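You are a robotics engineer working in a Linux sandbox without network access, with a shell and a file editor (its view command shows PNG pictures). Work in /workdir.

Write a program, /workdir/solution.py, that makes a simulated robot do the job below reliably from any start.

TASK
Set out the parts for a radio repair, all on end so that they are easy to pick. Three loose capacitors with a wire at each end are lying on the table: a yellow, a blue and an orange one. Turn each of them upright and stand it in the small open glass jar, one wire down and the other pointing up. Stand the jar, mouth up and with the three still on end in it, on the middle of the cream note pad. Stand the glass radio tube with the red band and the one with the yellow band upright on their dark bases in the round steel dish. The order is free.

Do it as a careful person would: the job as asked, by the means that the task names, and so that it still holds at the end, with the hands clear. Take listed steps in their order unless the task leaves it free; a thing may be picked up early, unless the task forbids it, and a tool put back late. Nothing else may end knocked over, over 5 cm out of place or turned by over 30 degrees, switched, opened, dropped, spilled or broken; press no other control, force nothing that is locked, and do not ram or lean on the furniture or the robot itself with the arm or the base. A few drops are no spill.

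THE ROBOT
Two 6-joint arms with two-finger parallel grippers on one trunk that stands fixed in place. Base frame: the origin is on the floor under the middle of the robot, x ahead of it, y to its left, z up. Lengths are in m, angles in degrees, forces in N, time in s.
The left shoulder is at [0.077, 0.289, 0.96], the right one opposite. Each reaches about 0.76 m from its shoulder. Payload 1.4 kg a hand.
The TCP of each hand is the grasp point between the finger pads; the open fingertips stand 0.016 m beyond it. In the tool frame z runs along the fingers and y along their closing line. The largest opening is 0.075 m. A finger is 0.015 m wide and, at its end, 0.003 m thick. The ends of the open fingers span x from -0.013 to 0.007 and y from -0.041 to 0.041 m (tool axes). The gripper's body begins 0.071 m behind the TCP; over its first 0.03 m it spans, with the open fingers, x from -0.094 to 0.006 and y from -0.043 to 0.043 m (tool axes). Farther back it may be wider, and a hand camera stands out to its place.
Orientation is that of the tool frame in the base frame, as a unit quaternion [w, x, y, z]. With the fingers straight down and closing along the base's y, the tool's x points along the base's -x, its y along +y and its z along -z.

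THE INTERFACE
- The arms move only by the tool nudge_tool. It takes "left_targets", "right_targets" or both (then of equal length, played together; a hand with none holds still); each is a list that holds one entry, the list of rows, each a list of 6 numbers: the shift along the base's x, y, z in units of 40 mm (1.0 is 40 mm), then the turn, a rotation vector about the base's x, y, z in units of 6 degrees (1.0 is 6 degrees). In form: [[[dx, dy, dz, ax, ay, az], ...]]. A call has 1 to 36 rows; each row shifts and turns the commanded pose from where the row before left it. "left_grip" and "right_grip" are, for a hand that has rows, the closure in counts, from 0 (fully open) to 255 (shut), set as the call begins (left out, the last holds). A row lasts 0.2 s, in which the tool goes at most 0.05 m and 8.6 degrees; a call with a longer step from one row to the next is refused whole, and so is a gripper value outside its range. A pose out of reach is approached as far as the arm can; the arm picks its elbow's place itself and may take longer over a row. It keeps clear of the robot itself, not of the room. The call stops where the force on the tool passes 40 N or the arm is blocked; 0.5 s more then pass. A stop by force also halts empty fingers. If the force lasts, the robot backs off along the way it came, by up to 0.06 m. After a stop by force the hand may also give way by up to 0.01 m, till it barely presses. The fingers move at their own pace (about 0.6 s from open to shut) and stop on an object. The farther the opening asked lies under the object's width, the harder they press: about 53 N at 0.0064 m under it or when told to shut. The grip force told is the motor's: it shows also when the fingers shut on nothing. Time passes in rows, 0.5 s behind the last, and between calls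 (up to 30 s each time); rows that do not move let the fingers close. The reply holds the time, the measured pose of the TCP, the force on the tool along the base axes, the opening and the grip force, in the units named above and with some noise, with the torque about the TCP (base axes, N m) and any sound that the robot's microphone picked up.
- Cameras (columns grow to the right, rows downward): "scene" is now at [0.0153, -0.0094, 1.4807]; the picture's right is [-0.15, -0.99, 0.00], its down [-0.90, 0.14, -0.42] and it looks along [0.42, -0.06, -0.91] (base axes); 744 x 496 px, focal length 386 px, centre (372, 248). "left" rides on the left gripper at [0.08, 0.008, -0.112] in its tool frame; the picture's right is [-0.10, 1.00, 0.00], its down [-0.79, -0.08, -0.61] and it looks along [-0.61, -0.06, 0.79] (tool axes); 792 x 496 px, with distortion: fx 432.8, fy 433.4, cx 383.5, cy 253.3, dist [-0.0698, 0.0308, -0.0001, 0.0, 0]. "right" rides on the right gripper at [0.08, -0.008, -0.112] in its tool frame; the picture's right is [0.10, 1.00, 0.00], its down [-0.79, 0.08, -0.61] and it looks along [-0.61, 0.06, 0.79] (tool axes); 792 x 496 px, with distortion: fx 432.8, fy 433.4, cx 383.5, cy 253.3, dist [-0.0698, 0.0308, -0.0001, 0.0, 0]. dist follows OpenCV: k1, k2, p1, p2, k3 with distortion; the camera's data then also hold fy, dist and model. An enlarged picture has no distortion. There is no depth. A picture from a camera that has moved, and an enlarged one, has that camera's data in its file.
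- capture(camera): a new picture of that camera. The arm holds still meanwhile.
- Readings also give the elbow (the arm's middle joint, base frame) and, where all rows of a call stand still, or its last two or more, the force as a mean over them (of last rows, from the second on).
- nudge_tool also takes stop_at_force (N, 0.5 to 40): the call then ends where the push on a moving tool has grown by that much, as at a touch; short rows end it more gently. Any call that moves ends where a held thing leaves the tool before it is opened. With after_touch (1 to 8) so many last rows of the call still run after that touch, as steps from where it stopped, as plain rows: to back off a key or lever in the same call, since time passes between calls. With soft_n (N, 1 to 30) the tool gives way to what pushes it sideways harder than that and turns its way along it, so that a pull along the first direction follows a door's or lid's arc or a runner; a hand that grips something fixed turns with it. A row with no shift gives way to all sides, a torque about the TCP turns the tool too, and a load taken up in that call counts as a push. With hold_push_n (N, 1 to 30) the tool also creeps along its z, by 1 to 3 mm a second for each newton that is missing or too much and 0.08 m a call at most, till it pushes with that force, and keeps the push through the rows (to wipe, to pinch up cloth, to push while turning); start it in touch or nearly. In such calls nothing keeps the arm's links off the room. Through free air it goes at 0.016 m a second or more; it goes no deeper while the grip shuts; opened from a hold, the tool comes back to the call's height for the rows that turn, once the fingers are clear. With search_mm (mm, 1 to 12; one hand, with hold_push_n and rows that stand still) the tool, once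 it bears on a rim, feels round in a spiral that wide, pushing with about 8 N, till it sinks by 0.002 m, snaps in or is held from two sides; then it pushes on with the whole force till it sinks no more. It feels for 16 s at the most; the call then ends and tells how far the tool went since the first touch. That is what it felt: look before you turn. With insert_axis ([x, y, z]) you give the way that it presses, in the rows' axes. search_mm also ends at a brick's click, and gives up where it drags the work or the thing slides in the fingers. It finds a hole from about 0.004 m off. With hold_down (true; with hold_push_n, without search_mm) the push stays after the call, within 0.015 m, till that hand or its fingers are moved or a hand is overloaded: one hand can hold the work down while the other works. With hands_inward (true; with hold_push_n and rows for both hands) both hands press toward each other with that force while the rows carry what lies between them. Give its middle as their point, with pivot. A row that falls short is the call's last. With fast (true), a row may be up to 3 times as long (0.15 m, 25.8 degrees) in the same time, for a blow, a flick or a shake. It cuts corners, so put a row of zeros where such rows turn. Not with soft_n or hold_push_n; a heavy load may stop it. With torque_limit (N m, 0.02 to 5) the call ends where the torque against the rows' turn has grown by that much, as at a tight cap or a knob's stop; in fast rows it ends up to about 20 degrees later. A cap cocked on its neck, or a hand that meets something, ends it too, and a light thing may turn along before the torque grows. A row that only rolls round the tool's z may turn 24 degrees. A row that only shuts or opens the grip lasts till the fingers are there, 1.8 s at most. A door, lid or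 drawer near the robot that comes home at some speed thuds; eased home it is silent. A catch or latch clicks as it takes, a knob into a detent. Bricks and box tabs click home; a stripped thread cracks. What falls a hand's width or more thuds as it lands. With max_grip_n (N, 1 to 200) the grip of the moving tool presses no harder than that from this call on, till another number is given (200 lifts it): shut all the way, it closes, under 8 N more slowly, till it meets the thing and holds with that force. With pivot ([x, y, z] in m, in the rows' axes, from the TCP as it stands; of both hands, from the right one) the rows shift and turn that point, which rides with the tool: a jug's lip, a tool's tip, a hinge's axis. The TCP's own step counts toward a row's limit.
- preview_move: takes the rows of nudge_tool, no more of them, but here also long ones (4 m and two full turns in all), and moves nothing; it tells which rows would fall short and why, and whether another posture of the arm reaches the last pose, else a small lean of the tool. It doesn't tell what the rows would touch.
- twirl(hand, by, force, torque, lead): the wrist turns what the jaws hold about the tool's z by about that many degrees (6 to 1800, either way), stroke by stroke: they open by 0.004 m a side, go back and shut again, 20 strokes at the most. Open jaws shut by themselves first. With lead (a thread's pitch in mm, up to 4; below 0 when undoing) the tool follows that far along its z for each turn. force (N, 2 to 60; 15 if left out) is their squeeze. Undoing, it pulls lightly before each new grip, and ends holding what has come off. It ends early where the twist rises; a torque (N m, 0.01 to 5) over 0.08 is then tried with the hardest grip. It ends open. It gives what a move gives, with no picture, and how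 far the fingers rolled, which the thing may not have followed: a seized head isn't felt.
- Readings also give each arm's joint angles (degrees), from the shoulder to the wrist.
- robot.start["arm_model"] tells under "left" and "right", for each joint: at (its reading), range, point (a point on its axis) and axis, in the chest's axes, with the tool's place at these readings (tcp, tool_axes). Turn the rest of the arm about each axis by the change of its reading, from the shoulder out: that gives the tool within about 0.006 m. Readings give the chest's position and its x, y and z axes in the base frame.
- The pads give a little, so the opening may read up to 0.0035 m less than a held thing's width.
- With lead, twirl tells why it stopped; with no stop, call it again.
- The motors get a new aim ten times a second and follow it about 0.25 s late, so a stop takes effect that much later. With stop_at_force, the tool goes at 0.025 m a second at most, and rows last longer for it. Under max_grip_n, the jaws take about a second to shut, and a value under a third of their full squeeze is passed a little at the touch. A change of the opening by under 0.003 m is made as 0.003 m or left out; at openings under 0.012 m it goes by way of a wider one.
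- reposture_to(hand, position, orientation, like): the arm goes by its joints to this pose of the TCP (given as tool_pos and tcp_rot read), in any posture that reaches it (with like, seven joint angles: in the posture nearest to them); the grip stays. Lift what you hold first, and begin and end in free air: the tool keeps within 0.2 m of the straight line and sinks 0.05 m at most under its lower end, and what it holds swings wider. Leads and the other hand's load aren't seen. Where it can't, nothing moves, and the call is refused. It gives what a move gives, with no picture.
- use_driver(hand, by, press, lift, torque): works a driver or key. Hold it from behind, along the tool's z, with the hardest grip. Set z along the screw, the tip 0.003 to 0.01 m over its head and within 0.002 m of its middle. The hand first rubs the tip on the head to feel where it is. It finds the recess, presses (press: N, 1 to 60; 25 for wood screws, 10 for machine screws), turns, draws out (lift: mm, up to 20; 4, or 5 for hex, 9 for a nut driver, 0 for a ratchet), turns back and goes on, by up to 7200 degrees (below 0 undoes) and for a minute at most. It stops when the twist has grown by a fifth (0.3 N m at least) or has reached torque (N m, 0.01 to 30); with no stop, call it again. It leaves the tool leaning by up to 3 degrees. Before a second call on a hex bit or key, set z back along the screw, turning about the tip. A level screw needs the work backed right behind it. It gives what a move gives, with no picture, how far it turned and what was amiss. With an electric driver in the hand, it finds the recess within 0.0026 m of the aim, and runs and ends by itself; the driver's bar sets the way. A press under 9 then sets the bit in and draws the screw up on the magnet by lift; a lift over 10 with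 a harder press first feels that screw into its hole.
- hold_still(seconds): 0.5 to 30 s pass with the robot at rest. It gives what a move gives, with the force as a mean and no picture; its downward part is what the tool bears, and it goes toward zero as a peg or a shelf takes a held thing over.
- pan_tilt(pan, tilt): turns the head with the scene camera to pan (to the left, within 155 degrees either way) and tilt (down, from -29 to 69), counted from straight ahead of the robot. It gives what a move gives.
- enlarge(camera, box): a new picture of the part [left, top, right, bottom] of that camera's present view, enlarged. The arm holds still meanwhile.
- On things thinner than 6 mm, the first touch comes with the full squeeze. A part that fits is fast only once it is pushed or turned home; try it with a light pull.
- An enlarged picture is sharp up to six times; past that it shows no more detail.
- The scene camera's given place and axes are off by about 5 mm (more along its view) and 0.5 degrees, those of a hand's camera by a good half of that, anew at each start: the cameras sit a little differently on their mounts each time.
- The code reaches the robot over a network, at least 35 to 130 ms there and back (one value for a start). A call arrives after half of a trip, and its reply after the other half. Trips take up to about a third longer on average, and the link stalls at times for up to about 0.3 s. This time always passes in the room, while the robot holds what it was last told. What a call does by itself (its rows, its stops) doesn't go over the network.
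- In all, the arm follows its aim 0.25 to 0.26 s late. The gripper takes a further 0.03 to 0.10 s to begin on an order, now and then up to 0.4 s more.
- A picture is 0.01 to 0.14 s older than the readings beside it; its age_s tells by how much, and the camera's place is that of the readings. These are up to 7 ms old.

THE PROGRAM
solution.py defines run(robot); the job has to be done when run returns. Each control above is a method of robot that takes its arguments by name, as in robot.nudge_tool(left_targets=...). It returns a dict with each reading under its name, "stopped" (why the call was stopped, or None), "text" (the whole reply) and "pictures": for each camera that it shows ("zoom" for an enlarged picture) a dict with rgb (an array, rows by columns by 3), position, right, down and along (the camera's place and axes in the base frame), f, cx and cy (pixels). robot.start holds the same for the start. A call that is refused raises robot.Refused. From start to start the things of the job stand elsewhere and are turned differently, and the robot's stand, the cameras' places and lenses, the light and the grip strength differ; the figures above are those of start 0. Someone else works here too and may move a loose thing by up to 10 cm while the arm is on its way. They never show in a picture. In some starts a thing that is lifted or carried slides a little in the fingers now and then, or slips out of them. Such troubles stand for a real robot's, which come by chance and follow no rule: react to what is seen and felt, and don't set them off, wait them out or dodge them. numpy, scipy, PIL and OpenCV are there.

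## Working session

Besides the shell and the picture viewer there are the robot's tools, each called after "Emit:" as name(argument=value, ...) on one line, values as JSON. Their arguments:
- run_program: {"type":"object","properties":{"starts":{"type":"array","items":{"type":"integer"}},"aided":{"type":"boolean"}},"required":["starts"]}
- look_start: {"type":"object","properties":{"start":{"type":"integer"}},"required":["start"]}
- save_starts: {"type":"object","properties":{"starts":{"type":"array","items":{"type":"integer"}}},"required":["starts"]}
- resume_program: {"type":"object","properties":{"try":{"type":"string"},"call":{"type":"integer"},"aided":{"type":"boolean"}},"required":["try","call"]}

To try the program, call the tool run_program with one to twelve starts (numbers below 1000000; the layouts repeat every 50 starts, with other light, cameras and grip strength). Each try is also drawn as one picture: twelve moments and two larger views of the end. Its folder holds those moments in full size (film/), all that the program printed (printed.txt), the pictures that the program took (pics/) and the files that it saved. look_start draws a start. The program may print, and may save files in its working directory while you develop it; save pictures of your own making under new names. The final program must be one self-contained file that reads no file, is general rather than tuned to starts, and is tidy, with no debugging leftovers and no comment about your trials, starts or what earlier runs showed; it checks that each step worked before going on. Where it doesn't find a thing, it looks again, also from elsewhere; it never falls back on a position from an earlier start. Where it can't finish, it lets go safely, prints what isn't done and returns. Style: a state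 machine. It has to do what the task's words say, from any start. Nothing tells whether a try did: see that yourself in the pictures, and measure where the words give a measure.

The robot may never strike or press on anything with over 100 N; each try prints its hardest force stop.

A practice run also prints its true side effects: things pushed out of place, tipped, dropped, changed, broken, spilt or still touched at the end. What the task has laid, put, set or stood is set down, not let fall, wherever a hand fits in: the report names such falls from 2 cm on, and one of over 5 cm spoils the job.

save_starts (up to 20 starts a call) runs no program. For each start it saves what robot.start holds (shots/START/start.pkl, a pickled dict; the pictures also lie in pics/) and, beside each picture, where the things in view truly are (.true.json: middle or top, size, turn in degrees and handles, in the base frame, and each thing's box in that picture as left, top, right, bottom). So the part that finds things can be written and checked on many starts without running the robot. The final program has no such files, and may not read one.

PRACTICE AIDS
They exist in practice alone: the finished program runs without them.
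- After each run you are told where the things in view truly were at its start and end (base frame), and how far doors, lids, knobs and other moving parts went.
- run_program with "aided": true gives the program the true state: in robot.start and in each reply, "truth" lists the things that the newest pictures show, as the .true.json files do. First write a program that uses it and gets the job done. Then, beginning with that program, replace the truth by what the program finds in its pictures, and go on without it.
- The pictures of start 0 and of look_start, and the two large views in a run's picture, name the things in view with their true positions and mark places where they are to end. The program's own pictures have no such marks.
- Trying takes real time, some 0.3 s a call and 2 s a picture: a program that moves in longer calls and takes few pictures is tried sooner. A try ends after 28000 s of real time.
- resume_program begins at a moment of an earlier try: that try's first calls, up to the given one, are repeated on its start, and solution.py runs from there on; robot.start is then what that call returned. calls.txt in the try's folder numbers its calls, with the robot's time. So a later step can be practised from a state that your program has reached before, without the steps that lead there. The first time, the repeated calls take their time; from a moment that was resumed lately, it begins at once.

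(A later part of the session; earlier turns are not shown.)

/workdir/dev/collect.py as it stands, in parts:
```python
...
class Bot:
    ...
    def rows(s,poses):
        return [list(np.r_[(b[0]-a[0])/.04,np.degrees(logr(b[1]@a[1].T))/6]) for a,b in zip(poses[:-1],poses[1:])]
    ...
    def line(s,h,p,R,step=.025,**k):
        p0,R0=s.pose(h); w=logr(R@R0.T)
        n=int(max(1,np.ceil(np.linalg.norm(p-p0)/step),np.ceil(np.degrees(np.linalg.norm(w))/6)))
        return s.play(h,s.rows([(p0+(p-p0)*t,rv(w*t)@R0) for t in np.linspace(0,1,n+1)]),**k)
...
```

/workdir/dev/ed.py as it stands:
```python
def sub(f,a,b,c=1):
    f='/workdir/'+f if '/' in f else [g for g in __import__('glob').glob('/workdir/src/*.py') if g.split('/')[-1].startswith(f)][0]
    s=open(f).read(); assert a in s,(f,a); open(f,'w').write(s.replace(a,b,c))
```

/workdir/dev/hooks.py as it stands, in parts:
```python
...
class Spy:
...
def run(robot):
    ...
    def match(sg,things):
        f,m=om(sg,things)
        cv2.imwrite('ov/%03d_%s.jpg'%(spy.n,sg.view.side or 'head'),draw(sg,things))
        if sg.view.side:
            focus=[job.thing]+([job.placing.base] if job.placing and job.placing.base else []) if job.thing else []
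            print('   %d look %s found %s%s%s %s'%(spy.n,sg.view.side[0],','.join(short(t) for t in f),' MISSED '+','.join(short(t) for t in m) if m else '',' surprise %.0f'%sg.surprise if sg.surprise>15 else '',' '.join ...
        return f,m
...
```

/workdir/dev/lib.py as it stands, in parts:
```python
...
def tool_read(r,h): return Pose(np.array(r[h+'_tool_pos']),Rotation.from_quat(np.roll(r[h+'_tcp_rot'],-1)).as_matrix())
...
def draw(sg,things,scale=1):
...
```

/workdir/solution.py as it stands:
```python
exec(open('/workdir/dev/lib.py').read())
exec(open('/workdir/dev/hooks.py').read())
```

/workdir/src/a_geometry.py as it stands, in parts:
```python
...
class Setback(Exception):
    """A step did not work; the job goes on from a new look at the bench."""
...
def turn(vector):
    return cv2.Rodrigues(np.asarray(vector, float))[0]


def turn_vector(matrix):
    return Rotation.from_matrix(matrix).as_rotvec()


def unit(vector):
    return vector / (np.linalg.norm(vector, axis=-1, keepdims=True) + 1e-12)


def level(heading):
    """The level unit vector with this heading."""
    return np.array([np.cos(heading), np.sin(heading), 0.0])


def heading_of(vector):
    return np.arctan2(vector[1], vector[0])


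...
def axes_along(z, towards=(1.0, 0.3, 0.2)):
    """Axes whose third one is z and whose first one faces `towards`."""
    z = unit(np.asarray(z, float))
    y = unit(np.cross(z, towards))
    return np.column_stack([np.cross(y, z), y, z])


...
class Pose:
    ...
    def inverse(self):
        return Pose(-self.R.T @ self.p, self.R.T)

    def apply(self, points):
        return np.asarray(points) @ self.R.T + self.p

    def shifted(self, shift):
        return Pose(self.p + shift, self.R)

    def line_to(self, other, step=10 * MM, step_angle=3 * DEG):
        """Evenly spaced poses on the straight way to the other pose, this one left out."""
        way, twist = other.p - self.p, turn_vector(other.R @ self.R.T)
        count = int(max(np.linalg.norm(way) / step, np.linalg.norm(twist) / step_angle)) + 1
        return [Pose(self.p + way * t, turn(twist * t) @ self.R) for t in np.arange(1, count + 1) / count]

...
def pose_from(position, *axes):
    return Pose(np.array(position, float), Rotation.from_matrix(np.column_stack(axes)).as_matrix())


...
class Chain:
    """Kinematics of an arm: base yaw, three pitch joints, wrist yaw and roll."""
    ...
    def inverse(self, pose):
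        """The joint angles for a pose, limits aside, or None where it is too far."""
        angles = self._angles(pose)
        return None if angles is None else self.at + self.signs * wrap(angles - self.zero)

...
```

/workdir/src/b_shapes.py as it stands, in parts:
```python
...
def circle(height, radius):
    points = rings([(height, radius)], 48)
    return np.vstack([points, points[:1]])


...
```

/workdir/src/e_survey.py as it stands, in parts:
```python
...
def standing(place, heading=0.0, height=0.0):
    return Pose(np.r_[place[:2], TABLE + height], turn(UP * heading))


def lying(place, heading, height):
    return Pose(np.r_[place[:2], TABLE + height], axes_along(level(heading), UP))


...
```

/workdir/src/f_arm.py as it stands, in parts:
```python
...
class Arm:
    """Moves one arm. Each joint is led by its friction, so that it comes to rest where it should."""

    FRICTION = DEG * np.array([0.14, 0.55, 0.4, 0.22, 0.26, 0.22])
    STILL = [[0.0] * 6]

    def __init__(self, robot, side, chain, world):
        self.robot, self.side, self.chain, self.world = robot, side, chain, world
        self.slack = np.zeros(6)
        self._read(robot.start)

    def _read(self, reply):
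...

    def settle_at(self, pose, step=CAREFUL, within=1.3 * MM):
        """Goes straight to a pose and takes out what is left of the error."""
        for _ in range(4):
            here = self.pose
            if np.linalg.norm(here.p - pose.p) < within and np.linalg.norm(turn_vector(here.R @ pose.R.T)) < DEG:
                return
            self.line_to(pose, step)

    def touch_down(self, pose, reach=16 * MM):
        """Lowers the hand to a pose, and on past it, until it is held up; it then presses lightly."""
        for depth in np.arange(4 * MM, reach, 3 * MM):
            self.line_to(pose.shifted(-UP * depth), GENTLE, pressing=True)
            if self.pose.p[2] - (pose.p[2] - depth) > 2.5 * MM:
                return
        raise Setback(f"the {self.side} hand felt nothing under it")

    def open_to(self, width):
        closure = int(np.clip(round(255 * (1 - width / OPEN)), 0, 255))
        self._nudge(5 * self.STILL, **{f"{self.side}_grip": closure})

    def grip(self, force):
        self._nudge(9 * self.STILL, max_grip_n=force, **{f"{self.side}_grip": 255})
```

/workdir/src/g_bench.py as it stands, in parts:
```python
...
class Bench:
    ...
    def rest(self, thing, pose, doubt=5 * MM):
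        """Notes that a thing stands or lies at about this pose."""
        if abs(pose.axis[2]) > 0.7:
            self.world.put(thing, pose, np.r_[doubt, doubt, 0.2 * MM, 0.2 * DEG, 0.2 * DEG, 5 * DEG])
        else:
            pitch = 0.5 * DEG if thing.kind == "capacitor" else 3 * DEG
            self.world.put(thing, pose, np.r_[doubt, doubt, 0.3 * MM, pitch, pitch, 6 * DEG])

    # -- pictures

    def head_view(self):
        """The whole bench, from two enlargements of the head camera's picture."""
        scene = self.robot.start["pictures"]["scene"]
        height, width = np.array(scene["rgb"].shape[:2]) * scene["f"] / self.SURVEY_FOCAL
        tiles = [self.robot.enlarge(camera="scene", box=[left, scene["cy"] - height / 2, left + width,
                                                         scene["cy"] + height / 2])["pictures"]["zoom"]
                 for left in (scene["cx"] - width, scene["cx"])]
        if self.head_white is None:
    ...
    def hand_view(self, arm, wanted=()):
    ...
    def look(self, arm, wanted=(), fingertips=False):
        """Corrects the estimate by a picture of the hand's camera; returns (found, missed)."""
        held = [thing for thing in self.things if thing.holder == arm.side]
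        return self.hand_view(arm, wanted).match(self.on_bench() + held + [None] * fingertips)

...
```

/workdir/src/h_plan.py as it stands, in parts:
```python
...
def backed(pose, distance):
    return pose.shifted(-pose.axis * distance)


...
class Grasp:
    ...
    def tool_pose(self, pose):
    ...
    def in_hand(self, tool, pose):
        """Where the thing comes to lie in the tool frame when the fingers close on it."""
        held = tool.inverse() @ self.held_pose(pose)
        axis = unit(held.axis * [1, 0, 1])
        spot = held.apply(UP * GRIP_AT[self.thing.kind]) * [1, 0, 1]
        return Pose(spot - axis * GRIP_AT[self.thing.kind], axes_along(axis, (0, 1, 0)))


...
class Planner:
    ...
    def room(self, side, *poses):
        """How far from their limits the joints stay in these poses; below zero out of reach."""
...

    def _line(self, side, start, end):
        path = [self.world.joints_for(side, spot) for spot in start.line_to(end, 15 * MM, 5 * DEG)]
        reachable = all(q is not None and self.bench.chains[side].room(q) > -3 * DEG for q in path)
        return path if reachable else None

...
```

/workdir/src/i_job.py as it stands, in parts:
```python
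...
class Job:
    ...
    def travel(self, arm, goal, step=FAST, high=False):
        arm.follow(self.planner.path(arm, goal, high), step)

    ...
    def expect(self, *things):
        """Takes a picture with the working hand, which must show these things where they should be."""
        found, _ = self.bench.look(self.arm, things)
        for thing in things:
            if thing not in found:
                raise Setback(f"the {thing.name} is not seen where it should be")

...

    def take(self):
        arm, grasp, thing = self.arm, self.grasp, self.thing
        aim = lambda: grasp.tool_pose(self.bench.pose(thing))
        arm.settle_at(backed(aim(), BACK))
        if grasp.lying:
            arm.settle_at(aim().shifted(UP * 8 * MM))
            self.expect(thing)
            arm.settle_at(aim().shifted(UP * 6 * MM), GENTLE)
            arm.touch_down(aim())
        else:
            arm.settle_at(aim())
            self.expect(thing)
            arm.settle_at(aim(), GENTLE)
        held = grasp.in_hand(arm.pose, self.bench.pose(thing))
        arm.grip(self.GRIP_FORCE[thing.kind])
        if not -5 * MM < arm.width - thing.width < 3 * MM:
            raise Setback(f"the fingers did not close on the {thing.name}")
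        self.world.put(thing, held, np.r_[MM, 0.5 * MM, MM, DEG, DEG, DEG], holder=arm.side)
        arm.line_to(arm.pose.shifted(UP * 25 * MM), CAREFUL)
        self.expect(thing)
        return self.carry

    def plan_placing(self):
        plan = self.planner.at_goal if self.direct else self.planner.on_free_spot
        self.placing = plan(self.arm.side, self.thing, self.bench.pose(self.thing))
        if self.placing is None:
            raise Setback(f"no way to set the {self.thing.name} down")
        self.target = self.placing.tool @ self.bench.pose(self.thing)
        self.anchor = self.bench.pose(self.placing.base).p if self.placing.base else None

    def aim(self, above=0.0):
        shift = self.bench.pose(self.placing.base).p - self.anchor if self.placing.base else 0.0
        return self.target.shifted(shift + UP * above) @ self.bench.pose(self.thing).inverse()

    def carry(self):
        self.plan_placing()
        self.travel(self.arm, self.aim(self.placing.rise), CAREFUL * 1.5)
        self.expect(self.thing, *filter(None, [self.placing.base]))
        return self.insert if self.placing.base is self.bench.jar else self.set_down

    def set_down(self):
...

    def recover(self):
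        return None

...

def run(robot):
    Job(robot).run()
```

View /workdir/v.png

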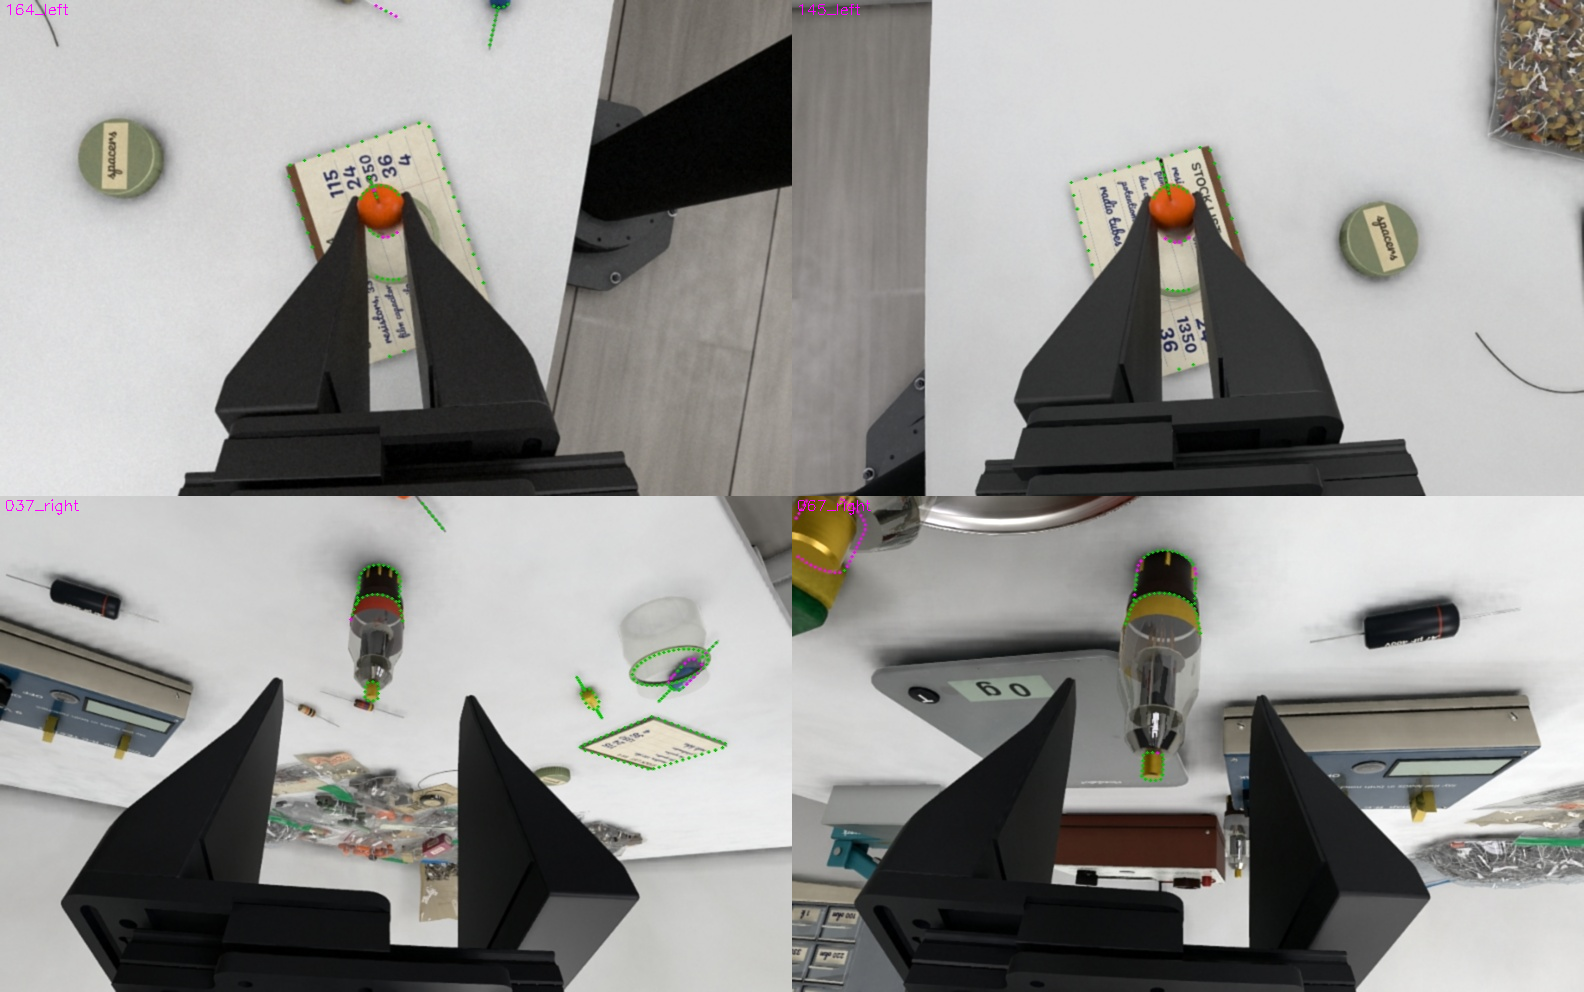

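```bash
cd /workdir && python3 - <<'EOF'
import pickle,numpy as np
from scipy.spatial.transform import Rotation as R
np.set_printoptions(precision=1,suppress=True,linewidth=200)
L=pickle.load(open('runs/011_start0/calls.pkl','rb'))
last={}
for n,name,k,r in L:
    if name!='nudge_tool':
        if 66<n<101 or 148<n<165: print(n,name)
        continue
    h='left' if 'left_targets' in k else 'right'; rows=np.array(k[h+'_targets'][0]); p=np.array(r[h+'_tool_pos']); Q=R.from_quat(np.roll(r[h+'_tcp_rot'],-1))
    if 66<n<101 or 148<n<165: print(n,len(rows),'cmd',rows[:,:3].sum(0)*40,rows[:,3:].sum(0)*6,'moved',(p-last[h][0])*1e3,np.degrees((Q*last[h][1].inv()).as_rotvec()),'F',np.array(r[h+'_contact_force']))
    last[h]=(p,Q)
EOF
```

```text
67 14 cmd [ 217.5  219.2 -111.1] [ -9.5 -29.3  43.4] moved [ 209.7  221.3 -107.1] [ -9.3 -29.5  43.1] F [-4.1 -0.4  0. ]
68 capture
69 11 cmd [ 65.7   2.7 -62.7] [-0.1 -0.1  0. ] moved [ 67.2   4.7 -61.2] [-0.3 -0.1  0.2] F [-8.1 -0.9 -0.1]
70 capture
71 4 cmd [-0.6 -2.1  5.5] [ 0.5 -0.7 -0.1] moved [ 2.7 -2.7  1.1] [-0.  -0.6 -0.2] F [ 2.4  0.6 -0.2]
72 4 cmd [-4.6 -0.6 -1.4] [ 0.   0.8 -0.1] moved [-5.8 -1.2 -3.7] [-0.1  0.8 -0. ] F [ 4.3  1.  -2. ]
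73 4 cmd [3.8 1.1 4. ] [ 0.3 -0.6 -0.3] moved [2.1 0.2 2.3] [ 0.2 -0.4 -0.1] F [-1.3 -0.5 -1.3]
74 7 cmd [ 21.3   4.  -47.3] [-0.1  0.7  0.2] moved [ 21.9   3.8 -36.3] [-0.  -0.5  0.2] F [-3.8 -0.8  1.4]
75 4 cmd [ 0.2 -2.2 -3. ] [ 0.   0.5 -0.3] moved [ 2.3 -1.3 -3. ] [ 0.   0.5 -0.2] F [-4.7  0.2  1.2]
76 4 cmd [0.2 0.1 5.7] [ 0.1 -0.8 -0. ] moved [ 1.  -0.1  0.6] [ 0.3 -0.3 -0.2] F [-0.1  0.3 -1.3]
77 4 cmd [-4.2  0.4 -0.6] [-0.7  0.6  0.5] moved [-4.3  0.2 -2.3] [-0.3  0.8  0.2] F [ 4.  -0.2 -0.9]
78 capture
79 4 cmd [1.8 2.8 2.2] [ 0.5 -0.6  0.5] moved [-0.4  1.1 -1.2] [ 0.2 -0.2  0.3] F [ 3.8  0.8 -2.1]
80 4 cmd [ 3.4 -0.7  4.7] [-0.4 -0.5 -0.2] moved [1.1 0.2 2. ] [-0.5 -0.   0. ] F [-0.6  0.  -1.6]
81 4 cmd [-2.6 -1.4 -2.2] [ 0.6  0.2 -0.5] moved [ 0.5 -0.8 -0.2] [ 0.3 -0.2 -0.1] F [ 4.4  0.  -1.4]
82 4 cmd [ 3.6 -0.4  4.6] [ 0.1 -0.5 -0.2] moved [1.2 0.  3.5] [ 0.2  0.  -0.2] F [-1.1 -0.4 -1.9]
83 9 cmd [0. 0. 0.] [0. 0. 0.] moved [1.9 0.7 1. ] [ 0.2 -0.5 -0.2] F [ 3.   1.  -0.2]
84 6 cmd [ 0.9  0.1 27.3] [ 0.  -0.1  0. ] moved [-0.8 -0.8 27.4] [ 0.   0.2 -0.1] F [ 4.2  0.4 -0.8]
85 capture
86 21 cmd [ -73.7 -123.4   33.2] [ -3.5   0.8 -49. ] moved [ -69.9 -121.8   35.2] [ -3.5   0.4 -48.6] F [ 0.6  0.4 -1.7]
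87 capture
88 4 cmd [ 1.7 -0.8  0.6] [-0.4 -0.8 -0.2] moved [ 0.2 -0.5 -0.1] [-0.  -0.3 -0.2] F [ 4.7  0.  -0.4]
89 4 cmd [1.5 2.3 0.3] [-0.  -0.4  0.3] moved [0.7 1.  0.4] [-0.1 -0.6  0.1] F [ 4.9 -0.4 -0.6]
90 7 cmd [ -2.6   2.3 -45.3] [0.5 1.2 0.7] moved [ -0.9   1.2 -36.9] [-0.   0.1  0.4] F [-3.1 -0.1  0.9]
91 4 cmd [ 1.8 -2.3  0.2] [ 0.1 -0.1 -0.7] moved [-0.6 -1.6 -1.5] [ 0.2  0.2 -0.4] F [-5.2  1.1 -0.1]
92 4 cmd [1.5 0.2 1. ] [-0.5 -0.   0.1] moved [ 2.2  1.  -0.4] [-0.3 -0.   0.1] F [-2.4 -0.5 -1.3]
93 4 cmd [-2.8 -0.6  3.9] [ 0.4 -0.2  0.2] moved [-2.4 -1.3 -1.5] [0.  0.1 0.1] F [ 1.4  0.4 -1.7]
94 capture
95 4 cmd [-1.   1.3 -0.4] [-0.6 -0.5 -0.2] moved [-1.9  0.5 -0.4] [-0.1 -0.1 -0. ] F [ 2.  -0.2 -0.9]
96 4 cmd [6.3 1.  4.8] [-0.1 -1.1  0.1] moved [4.8 0.8 3.5] [-0.3 -0.6  0.2] F [-4.  -0.7 -1.7]
97 4 cmd [-3.6 -0.4 -2.6] [ 0.5  0.3 -0.2] moved [-0.6  0.5 -0.7] [ 0.1 -0.3 -0.3] F [ 3.2 -0.6 -1.5]
98 4 cmd [-2.6 -1.3 -0.8] [0.1 0.7 0.3] moved [-3.7 -0.3 -0.9] [0.6 0.9 0.1] F [ 5.4  0.1 -2.1]
99 6 cmd [ -0.8  -1.  -17.2] [-0.4  0.6 -0. ] moved [ 1.6 -2.  -8.9] [-0.5 -0.9  0. ] F [2.  0.8 1.4]
100 5 cmd [ 3.6  2.4 -0.2] [ 0.1 -0.4 -0.1] moved [ 1.6  1.7 -0.2] [-0.   0.   0.1] F [0.1 0.2 0.7]
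149 34 cmd [ 28.9 -81.4 -91.4] [-15.4  -9.9  59. ] moved [ 29.9 -82.5 -87. ] [-15.4  -9.2  58.4] F [-2.4  8.   0. ]
150 capture
151 4 cmd [-1.4  2.8 -4.4] [ 0.5 -0.1  0.3] moved [-1.4  0.8 -2.8] [ 0.1 -0.1  0.3] F [1.2 0.8 1.5]
152 7 cmd [ 35.6  -2.  -20. ] [-0.1 -0.  -0.2] moved [ 34.   -1.7 -20.5] [-0.3 -0.7  0.5] F [-2.5  3.5  0.7]
153 4 cmd [ 1.1  0.7 -0.9] [ 0.2  0.4 -0.3] moved [ 1.1  1.1 -1.6] [ 0.5  0.5 -0.6] F [-2.6  4.5  0.9]
154 capture
155 6 cmd [ -0.5   3.1 -15.2] [ 0.3 -0.2  0.6] moved [ 0.3  0.9 -6.8] [ 0.  -0.5  0.3] F [ 0.5 -4.1  3.6]
156 9 cmd [0. 0. 0.] [0. 0. 0.] moved [ 1.6 -0.7 -0.8] [-0.4 -0.6  0.2] F [-3.1  3.1  0.4]
157 6 cmd [ 2.5 -4.4 44.6] [-1.4 -0.8 -0. ] moved [-2.1  3.2 21.1] [ 0.5  0.9 -0.2] F [-2.8  4.2 -0.6]
158 capture
159 36 cmd [ 26.8 379.3  69.4] [-55.3  52.7  58.5] moved [ 28.  376.8  79.6] [-55.7  51.7  58.7] F [-6.1 -1.6 -0.1]
160 11 cmd [ 5.1 98.8  4.7] [-14.8  13.5  15.9] moved [ 4.  97.8  4.9] [-14.8  13.8  15.9] F [-2.9 -0.9  0.1]
161 capture
162 4 cmd [-1.   0.9 -3.5] [-0.3  0.1  0.7] moved [ 1.9  1.3 -1. ] [-0.1 -0.5  0.5] F [0.5 0.3 1.7]
163 4 cmd [-1.9 -0.2 -1.8] [-0.1  0.4  0.1] moved [-1.2  0.1 -1.9] [-0.1  0.4  0.3] F [ 0.9 -0.6  0.7]
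164 capture
```

```bash
cd /workdir && export OMP_NUM_THREADS=1 OPENBLAS_NUM_THREADS=1 && cat > dev/fr2.py <<'EOF'
exec(open('/workdir/dev/lib.py').read())
def series(run,i):
    L=pickle.load(open(run+'/calls.pkl','rb')); s=pickle.load(open(f'shots/{i}/start.pkl','rb'))
    chest=pose_from(s['chest position'],*s['chest axes']); ch={h:Chain(s['arm_model'][h],chest) for h in SIDES}
    cmd={h:tool_read(s,h) for h in SIDES}; q={h:ch[h].inverse(cmd[h]) for h in SIDES}; out=[]
    for n,name,k,r in L:
        if name!='nudge_tool': continue
        h='left' if 'left_targets' in k else 'right'; c0=ch[h].inverse(cmd[h]); cs=[c0]
        for w in np.array(k[h+'_targets'][0]): cmd[h]=Pose(cmd[h].p+w[:3]*.04,turn(w[3:]*6*DEG)@cmd[h].R); cs.append(ch[h].inverse(cmd[h]))
        q1=ch[h].inverse(tool_read(r,h)); out.append((n,h,np.array(cs),q[h],q1,r['t'])); q[h]=q1
    return out
if __name__=='__main__':
  np.set_printoptions(precision=2)
  for n,h,cs,q0,q1,t in series('runs/011_start0',0):
    if 66<n<101: print(n,'dcmd',np.degrees(cs[-1]-cs[0]),'dq',np.degrees(q1-q0),'slack',np.degrees(cs[-1]-q1))
EOF
python3 dev/fr2.py
```

```text
67 dcmd [ 48.49   6.    18.08 -54.03   0.41   3.85] dq [ 48.45   4.01  19.44 -53.59   0.09   4.19] slack [ 0.18  0.81 -1.04 -0.19  0.51 -0.19]
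69 dcmd [ -0.43  18.27 -12.3   -6.1   -0.05  -0.47] dq [ -0.13  18.5  -12.78  -5.83   0.12  -0.39] slack [-0.11  0.58 -0.56 -0.46  0.35 -0.27]
71 dcmd [-0.4  -1.18  0.81 -0.37 -0.48 -0.08] dq [-0.34 -0.03 -0.06 -0.5   0.02 -0.12] slack [-0.18 -0.57  0.31 -0.33 -0.15 -0.23]
72 dcmd [-0.07 -0.27  0.57  0.45 -0.1   0.04] dq [-0.1  -0.24  1.1  -0.02 -0.05 -0.06] slack [-0.15 -0.6  -0.21  0.14 -0.2  -0.13]
73 dcmd [ 0.04 -0.02 -0.78  0.19 -0.05  0.43] dq [-0.04 -0.05 -0.39  0.08 -0.1   0.09] slack [-0.07 -0.57 -0.6   0.25 -0.14  0.21]
74 dcmd [ 0.27  9.38 -4.59 -4.13  0.03  0.06] dq [ 0.25  7.66 -3.99 -4.14  0.06 -0.01] slack [-0.05  1.15 -1.2   0.26 -0.17  0.29]
75 dcmd [-0.27  0.69 -0.65  0.47 -0.03  0.08] dq [-0.19  1.08 -1.33  0.72 -0.04  0.06] slack [-0.12  0.76 -0.52  0.01 -0.16  0.3 ]
76 dcmd [ 0.01 -1.11  0.79 -0.46  0.01  0.01] dq [-0.11 -0.11  0.13 -0.37 -0.22  0.17] slack [-0.   -0.24  0.14 -0.09  0.07  0.14]
77 dcmd [ 0.29 -0.31  0.54  0.43  0.47 -0.47] dq [ 0.15 -0.03  0.43  0.42  0.23 -0.12] slack [ 0.14 -0.52  0.25 -0.07  0.31 -0.21]
79 dcmd [ 0.12 -0.26  0.07 -0.42 -0.58 -0.1 ] dq [ 0.06 -0.11  0.58 -0.72 -0.25 -0.13] slack [ 0.2  -0.67 -0.26  0.22 -0.02 -0.19]
80 dcmd [ 0.06 -0.15 -0.79  0.45  0.54  0.03] dq [ 0.19  0.02 -0.54  0.53  0.5  -0.04] slack [ 0.07 -0.83 -0.5   0.14  0.02 -0.12]
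81 dcmd [-0.35 -0.18  0.81 -0.44 -0.52  0.43] dq [-0.19 -0.06  0.22 -0.39 -0.28 -0.01] slack [-0.09 -0.95  0.09  0.08 -0.23  0.33]
82 dcmd [-0.1  -0.1  -0.83  0.44 -0.02  0.17] dq [-0.06 -0.13 -0.66  0.79 -0.09  0.19] slack [-0.14 -0.92 -0.08 -0.27 -0.16  0.31]
83 dcmd [0. 0. 0. 0. 0. 0.] dq [ 0.02 -0.05 -0.03 -0.39 -0.04  0.26] slack [-0.16 -0.87 -0.05  0.13 -0.11  0.05]
84 dcmd [ 0.   -2.37 -2.58  4.89 -0.    0.  ] dq [-0.09 -2.62 -2.28  5.14 -0.02  0.04] slack [-0.07 -0.63 -0.35 -0.13 -0.1   0.02]
86 dcmd [-11.96 -11.92  10.68   8.26  18.24  33.06] dq [-11.95 -11.87  10.43   7.83  17.79  32.91] slack [-0.08 -0.68 -0.09  0.3   0.35  0.17]
88 dcmd [ 0.03 -0.27  0.48 -0.98  0.33  0.17] dq [-0.05 -0.11  0.24 -0.34  0.07  0.16] slack [-0.   -0.84  0.15 -0.34  0.61  0.17]
89 dcmd [ 0.33 -0.15  0.24 -0.52 -0.01  0.  ] dq [ 0.16 -0.38  0.6  -0.78  0.07  0.09] slack [ 0.16 -0.62 -0.21 -0.08  0.54  0.07]
90 dcmd [ 0.1   4.41  4.07 -7.33 -0.52 -0.46] dq [ 0.15  3.2   4.19 -7.39 -0.03 -0.25] slack [ 0.11  0.59 -0.33 -0.02  0.05 -0.13]
91 dcmd [-0.31  0.44 -0.8   0.45 -0.    0.4 ] dq [-0.27  0.31 -0.21  0.22 -0.09  0.17] slack [ 0.07  0.72 -0.92  0.21  0.13  0.1 ]
92 dcmd [ 0.25  0.13 -0.37  0.14  0.51 -0.03] dq [ 0.28  0.42 -0.54  0.11  0.32  0.11] slack [ 0.04  0.43 -0.75  0.24  0.33 -0.04]
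93 dcmd [-0.3  -1.11  0.8   0.03 -0.53 -0.39] dq [-0.23 -0.21  0.72 -0.5  -0.11 -0.32] slack [-0.03 -0.47 -0.67  0.76 -0.1  -0.12]
95 dcmd [ 0.38 -0.5   1.08 -1.    0.68  0.43] dq [ 0.09 -0.37  0.75 -0.44  0.16  0.05] slack [ 0.26 -0.59 -0.34  0.21  0.41  0.26]
96 dcmd [ 0.21 -0.11 -0.82 -0.15 -0.03  0.15] dq [ 0.26  0.05 -0.82  0.12  0.22  0.04] slack [ 0.2  -0.75 -0.34 -0.07  0.17  0.37]
97 dcmd [-0.31 -0.18  0.81 -0.27 -0.5   0.12] dq [ 0.03 -0.21  0.56 -0.53  0.    0.37] slack [-0.14 -0.72 -0.09  0.19 -0.34  0.12]
98 dcmd [-0.26  0.04  0.01  0.47 -0.23 -0.49] dq [-0.29  0.04 -0.1   0.97 -0.56 -0.23] slack [-0.11 -0.72  0.01 -0.31 -0.01 -0.14]
99 dcmd [ 0.05  2.11  1.   -2.65  0.5  -0.13] dq [-0.1   0.64  1.57 -3.3   0.29 -0.27] slack [ 0.05  0.75 -0.56  0.34  0.2  -0.01]
100 dcmd [ 0.35  0.38 -0.54 -0.11  0.02  0.47] dq [ 0.26  0.3  -0.45  0.23  0.06  0.11] slack [ 0.13  0.84 -0.65 -0.    0.16  0.34]
```

```bash
cd /workdir && export OMP_NUM_THREADS=1 OPENBLAS_NUM_THREADS=1 && cat > /tmp/t.py <<'EOF'
exec(open('/workdir/dev/fr2.py').read().split("if __name__")[0])
im=np.full((3*330,6*260,3),255,np.uint8)
for r,(run,i,side) in enumerate([('runs/011_start0',0,'right'),('runs/011_start0',0,'left'),('runs/011_start1',1,'right')]):
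  S=[x for x in series(run,i) if x[1]==side]
  for j in range(6):
    ox,oy=j*260+130,r*330+165
    cv2.line(im,(ox-125,oy),(ox+125,oy),(200,200,200));cv2.line(im,(ox,oy-150),(ox,oy+150),(200,200,200));cv2.line(im,(ox-100,oy+100),(ox+100,oy-100),(200,200,255))
    for n,h,cs,q0,q1,t in S:
        e=np.degrees(cs[-1]-q0)[j]; s=np.degrees(cs[-1]-q1)[j]; big=np.degrees(np.abs(cs[-1]-cs[0]).max())>2.5
        last=np.degrees(cs[-3]-cs[-5])[j] if len(cs)>5 else e
        if big: e=np.clip(e,-1.5,1.5)
        cv2.circle(im,(int(ox+np.clip(e,-1.55,1.55)*80),int(oy-s*80)),2,(0,0,220) if big else (200,0,0),-1)
cv2.imwrite('v.png',im)
EOF
python3 /tmp/t.py
```

```text
(no output)
```

View /workdir/v.png

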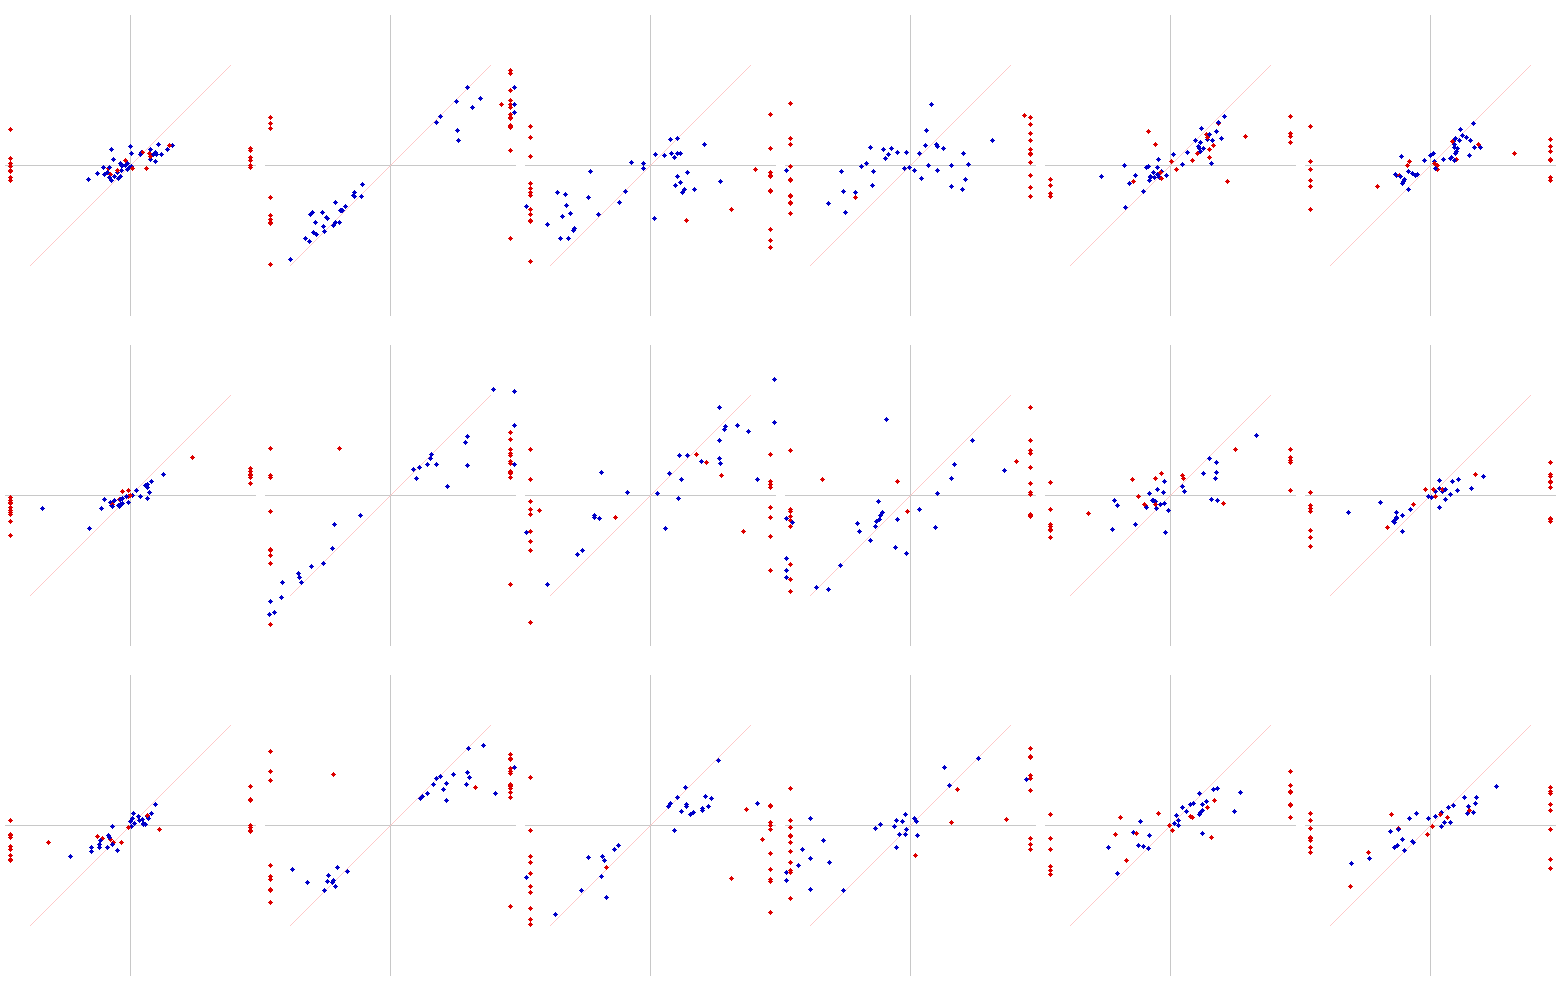

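```bash
cd /workdir && python3 - <<'EOF'
exec(open('/workdir/dev/ed.py').read())
sub('f','[0.14, 0.55, 0.4, 0.22, 0.26, 0.22]','[0.12, 0.6, 0.33, 0.13, 0.22, 0.2]')
sub('f','''step=CAREFUL, within=1.3 * MM''','''step=CAREFUL, within=2 * MM''')
sub('f','''        for _ in range(4):
            here = self.pose
            if np.linalg.norm(here.p - pose.p) < within and np.linalg.norm(turn_vector(here.R @ pose.R.T)) < DEG:''','''        for _ in range(3):
            here = self.pose
            if np.linalg.norm(here.p - pose.p) < within and np.linalg.norm(turn_vector(here.R @ pose.R.T)) < 2 * DEG:''')
sub('h','''    def _line(self, side, start, end):''','''    def beside(self, side, hover):
        """A pose near a hover from which the fingers do not hide what stands under the hover."""
        for lift, way in itertools.product((40 * MM, 15 * MM), (-hover.R[:, 0], hover.R[:, 1], -hover.R[:, 1])):
            pose = hover.shifted(level(heading_of(way)) * 70 * MM + UP * lift)
            if self.room(side, pose) > 0:
                return pose
        return hover

    def _line(self, side, start, end):''')
sub('g','''    # -- pictures
''','''    def settled(self, thing, pose):
        """The pose that a thing comes to when it is let go just over a level floor."""
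        floor = self.floor(pose.p)
        if abs(pose.axis[2]) > 0.7 and thing.kind != "capacitor":
            return standing(pose.p, height=floor)
        return lying(pose.p, heading_of(pose.axis), floor + thing.width / 2)

    # -- pictures
''')
s=open('/workdir/src/i_job.py').read()
a=s.index('    def take(self):'); b=s.index('    def recover(self):')
s=s[:a]+'''    def take(self):
        arm, grasp, thing = self.arm, self.grasp, self.thing
        aim = lambda: grasp.tool_pose(self.bench.pose(thing))
        arm.settle_at(backed(aim(), BACK), within=4 * MM)
        if grasp.lying:
            arm.line_to(aim().shifted(UP * 10 * MM), CAREFUL)
            self.expect(thing)
            arm.settle_at(aim().shifted(UP * 6 * MM), GENTLE)
            arm.touch_down(aim())
        else:
            arm.line_to(aim(), CAREFUL)
            self.expect(thing)
            arm.settle_at(aim(), GENTLE)
        held = grasp.in_hand(arm.pose, self.bench.pose(thing))
        arm.grip(self.GRIP_FORCE[thing.kind])
        if not -5 * MM < arm.width - thing.width < 3 * MM:
            raise Setback(f"the fingers did not close on the {thing.name}")
        self.world.put(thing, held, np.r_[MM, 0.5 * MM, MM, DEG, DEG, DEG], holder=arm.side)
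        arm.line_to(arm.pose.shifted(UP * 25 * MM), CAREFUL)
        self.expect(thing)
        return self.carry

    def plan_placing(self):
        plan = self.planner.at_goal if self.direct else self.planner.on_free_spot
        self.placing = plan(self.arm.side, self.thing, self.bench.pose(self.thing))
        if self.placing is None:
            raise Setback(f"no way to set the {self.thing.name} down")
        self.target = self.placing.tool @ self.bench.pose(self.thing)
        self.anchor = self.bench.pose(self.placing.base).p if self.placing.base else None

    def aim(self, above=0.0):
        shift = self.bench.pose(self.placing.base).p - self.anchor if self.placing.base else 0.0
        return self.target.shifted(shift + UP * above) @ self.bench.pose(self.thing).inverse()

    def carry(self):
        self.plan_placing()
        hover = self.aim(self.placing.rise)
        if self.placing.base is self.bench.jar:
            hover = self.planner.beside(self.arm.side, hover)
        self.travel(self.arm, hover, CAREFUL * 1.5)
        self.expect(self.thing, *filter(None, [self.placing.base]))
        return self.insert if self.placing.base is self.bench.jar else self.set_down

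    def set_down(self):
        arm, thing = self.arm, self.thing
        arm.settle_at(self.aim(self.placing.rise), within=4 * MM)
        arm.line_to(self.aim(10 * MM), CAREFUL)
        self.expect(thing)
        arm.settle_at(self.aim(6 * MM), GENTLE, within=5 * MM)
        arm.touch_down(self.aim())
        print("touch", (arm.pose.p - self.aim().p) * 1e3)
        return self.release

    def insert(self):
        arm, thing = self.arm, self.thing
        self.travel(arm, self.aim(self.placing.rise), CAREFUL)
        for above in (25 * MM, 6 * MM, 0.0):
            found, missed = self.bench.look(arm, [thing, self.bench.pad, self.bench.jar])
            arm.settle_at(self.aim(above), CAREFUL / 2)
        print("insert", (arm.pose.p - self.aim().p) * 1e3)
        return self.release

    def release(self):
        arm, thing = self.arm, self.thing
        pose = arm.pose @ self.bench.pose(thing)
        arm.open_to(min(OPEN, thing.width + RELEASE_GAPE[thing.kind]))
        if self.placing.base is self.bench.jar:
            tip = pose.apply(-UP * WIRE_END)
            tip[2] = self.bench.pose(self.bench.jar).p[2] + JAR_FLOOR
            axis = unit(UP + level(heading_of(pose.axis)) * 0.2)
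            self.world.put(thing, Pose(tip + axis * WIRE_END, axes_along(axis)), np.r_[4 * MM, 4 * MM, MM, 6 * DEG, 6 * DEG, DEG])
            self.bench.hand_view(arm).match([])
            arm.line_to(arm.pose.shifted(UP * 60 * MM), CAREFUL / 2)
            self.bench.look(arm)
            arm.line_to(self.planner.beside(arm.side, arm.pose.shifted(-UP * 30 * MM)), CAREFUL)
        else:
            self.bench.rest(thing, self.bench.settled(thing, pose), 2 * MM)
            arm.line_to(backed(arm.pose, BACK), CAREFUL)
        self.bench.look(arm)
        return self.survey

'''+s[b:]
open('/workdir/src/i_job.py','w').write(s)
sub('dev/hooks.py','def run(robot):\n',"""_print=print
def print(*a,**k):
    with open('log.txt','a') as f: _print(*a,file=f)
    if str(a[0]).startswith(('Setback','END','Not','   STOP')): _print(*a)
def run(robot):
""")
sub('dev/hooks.py','draw(sg,things))','draw(sg,things or job.bench.things))')
EOF
python3 -c "exec(open('solution.py').read())"
```

```text
(no output)
```

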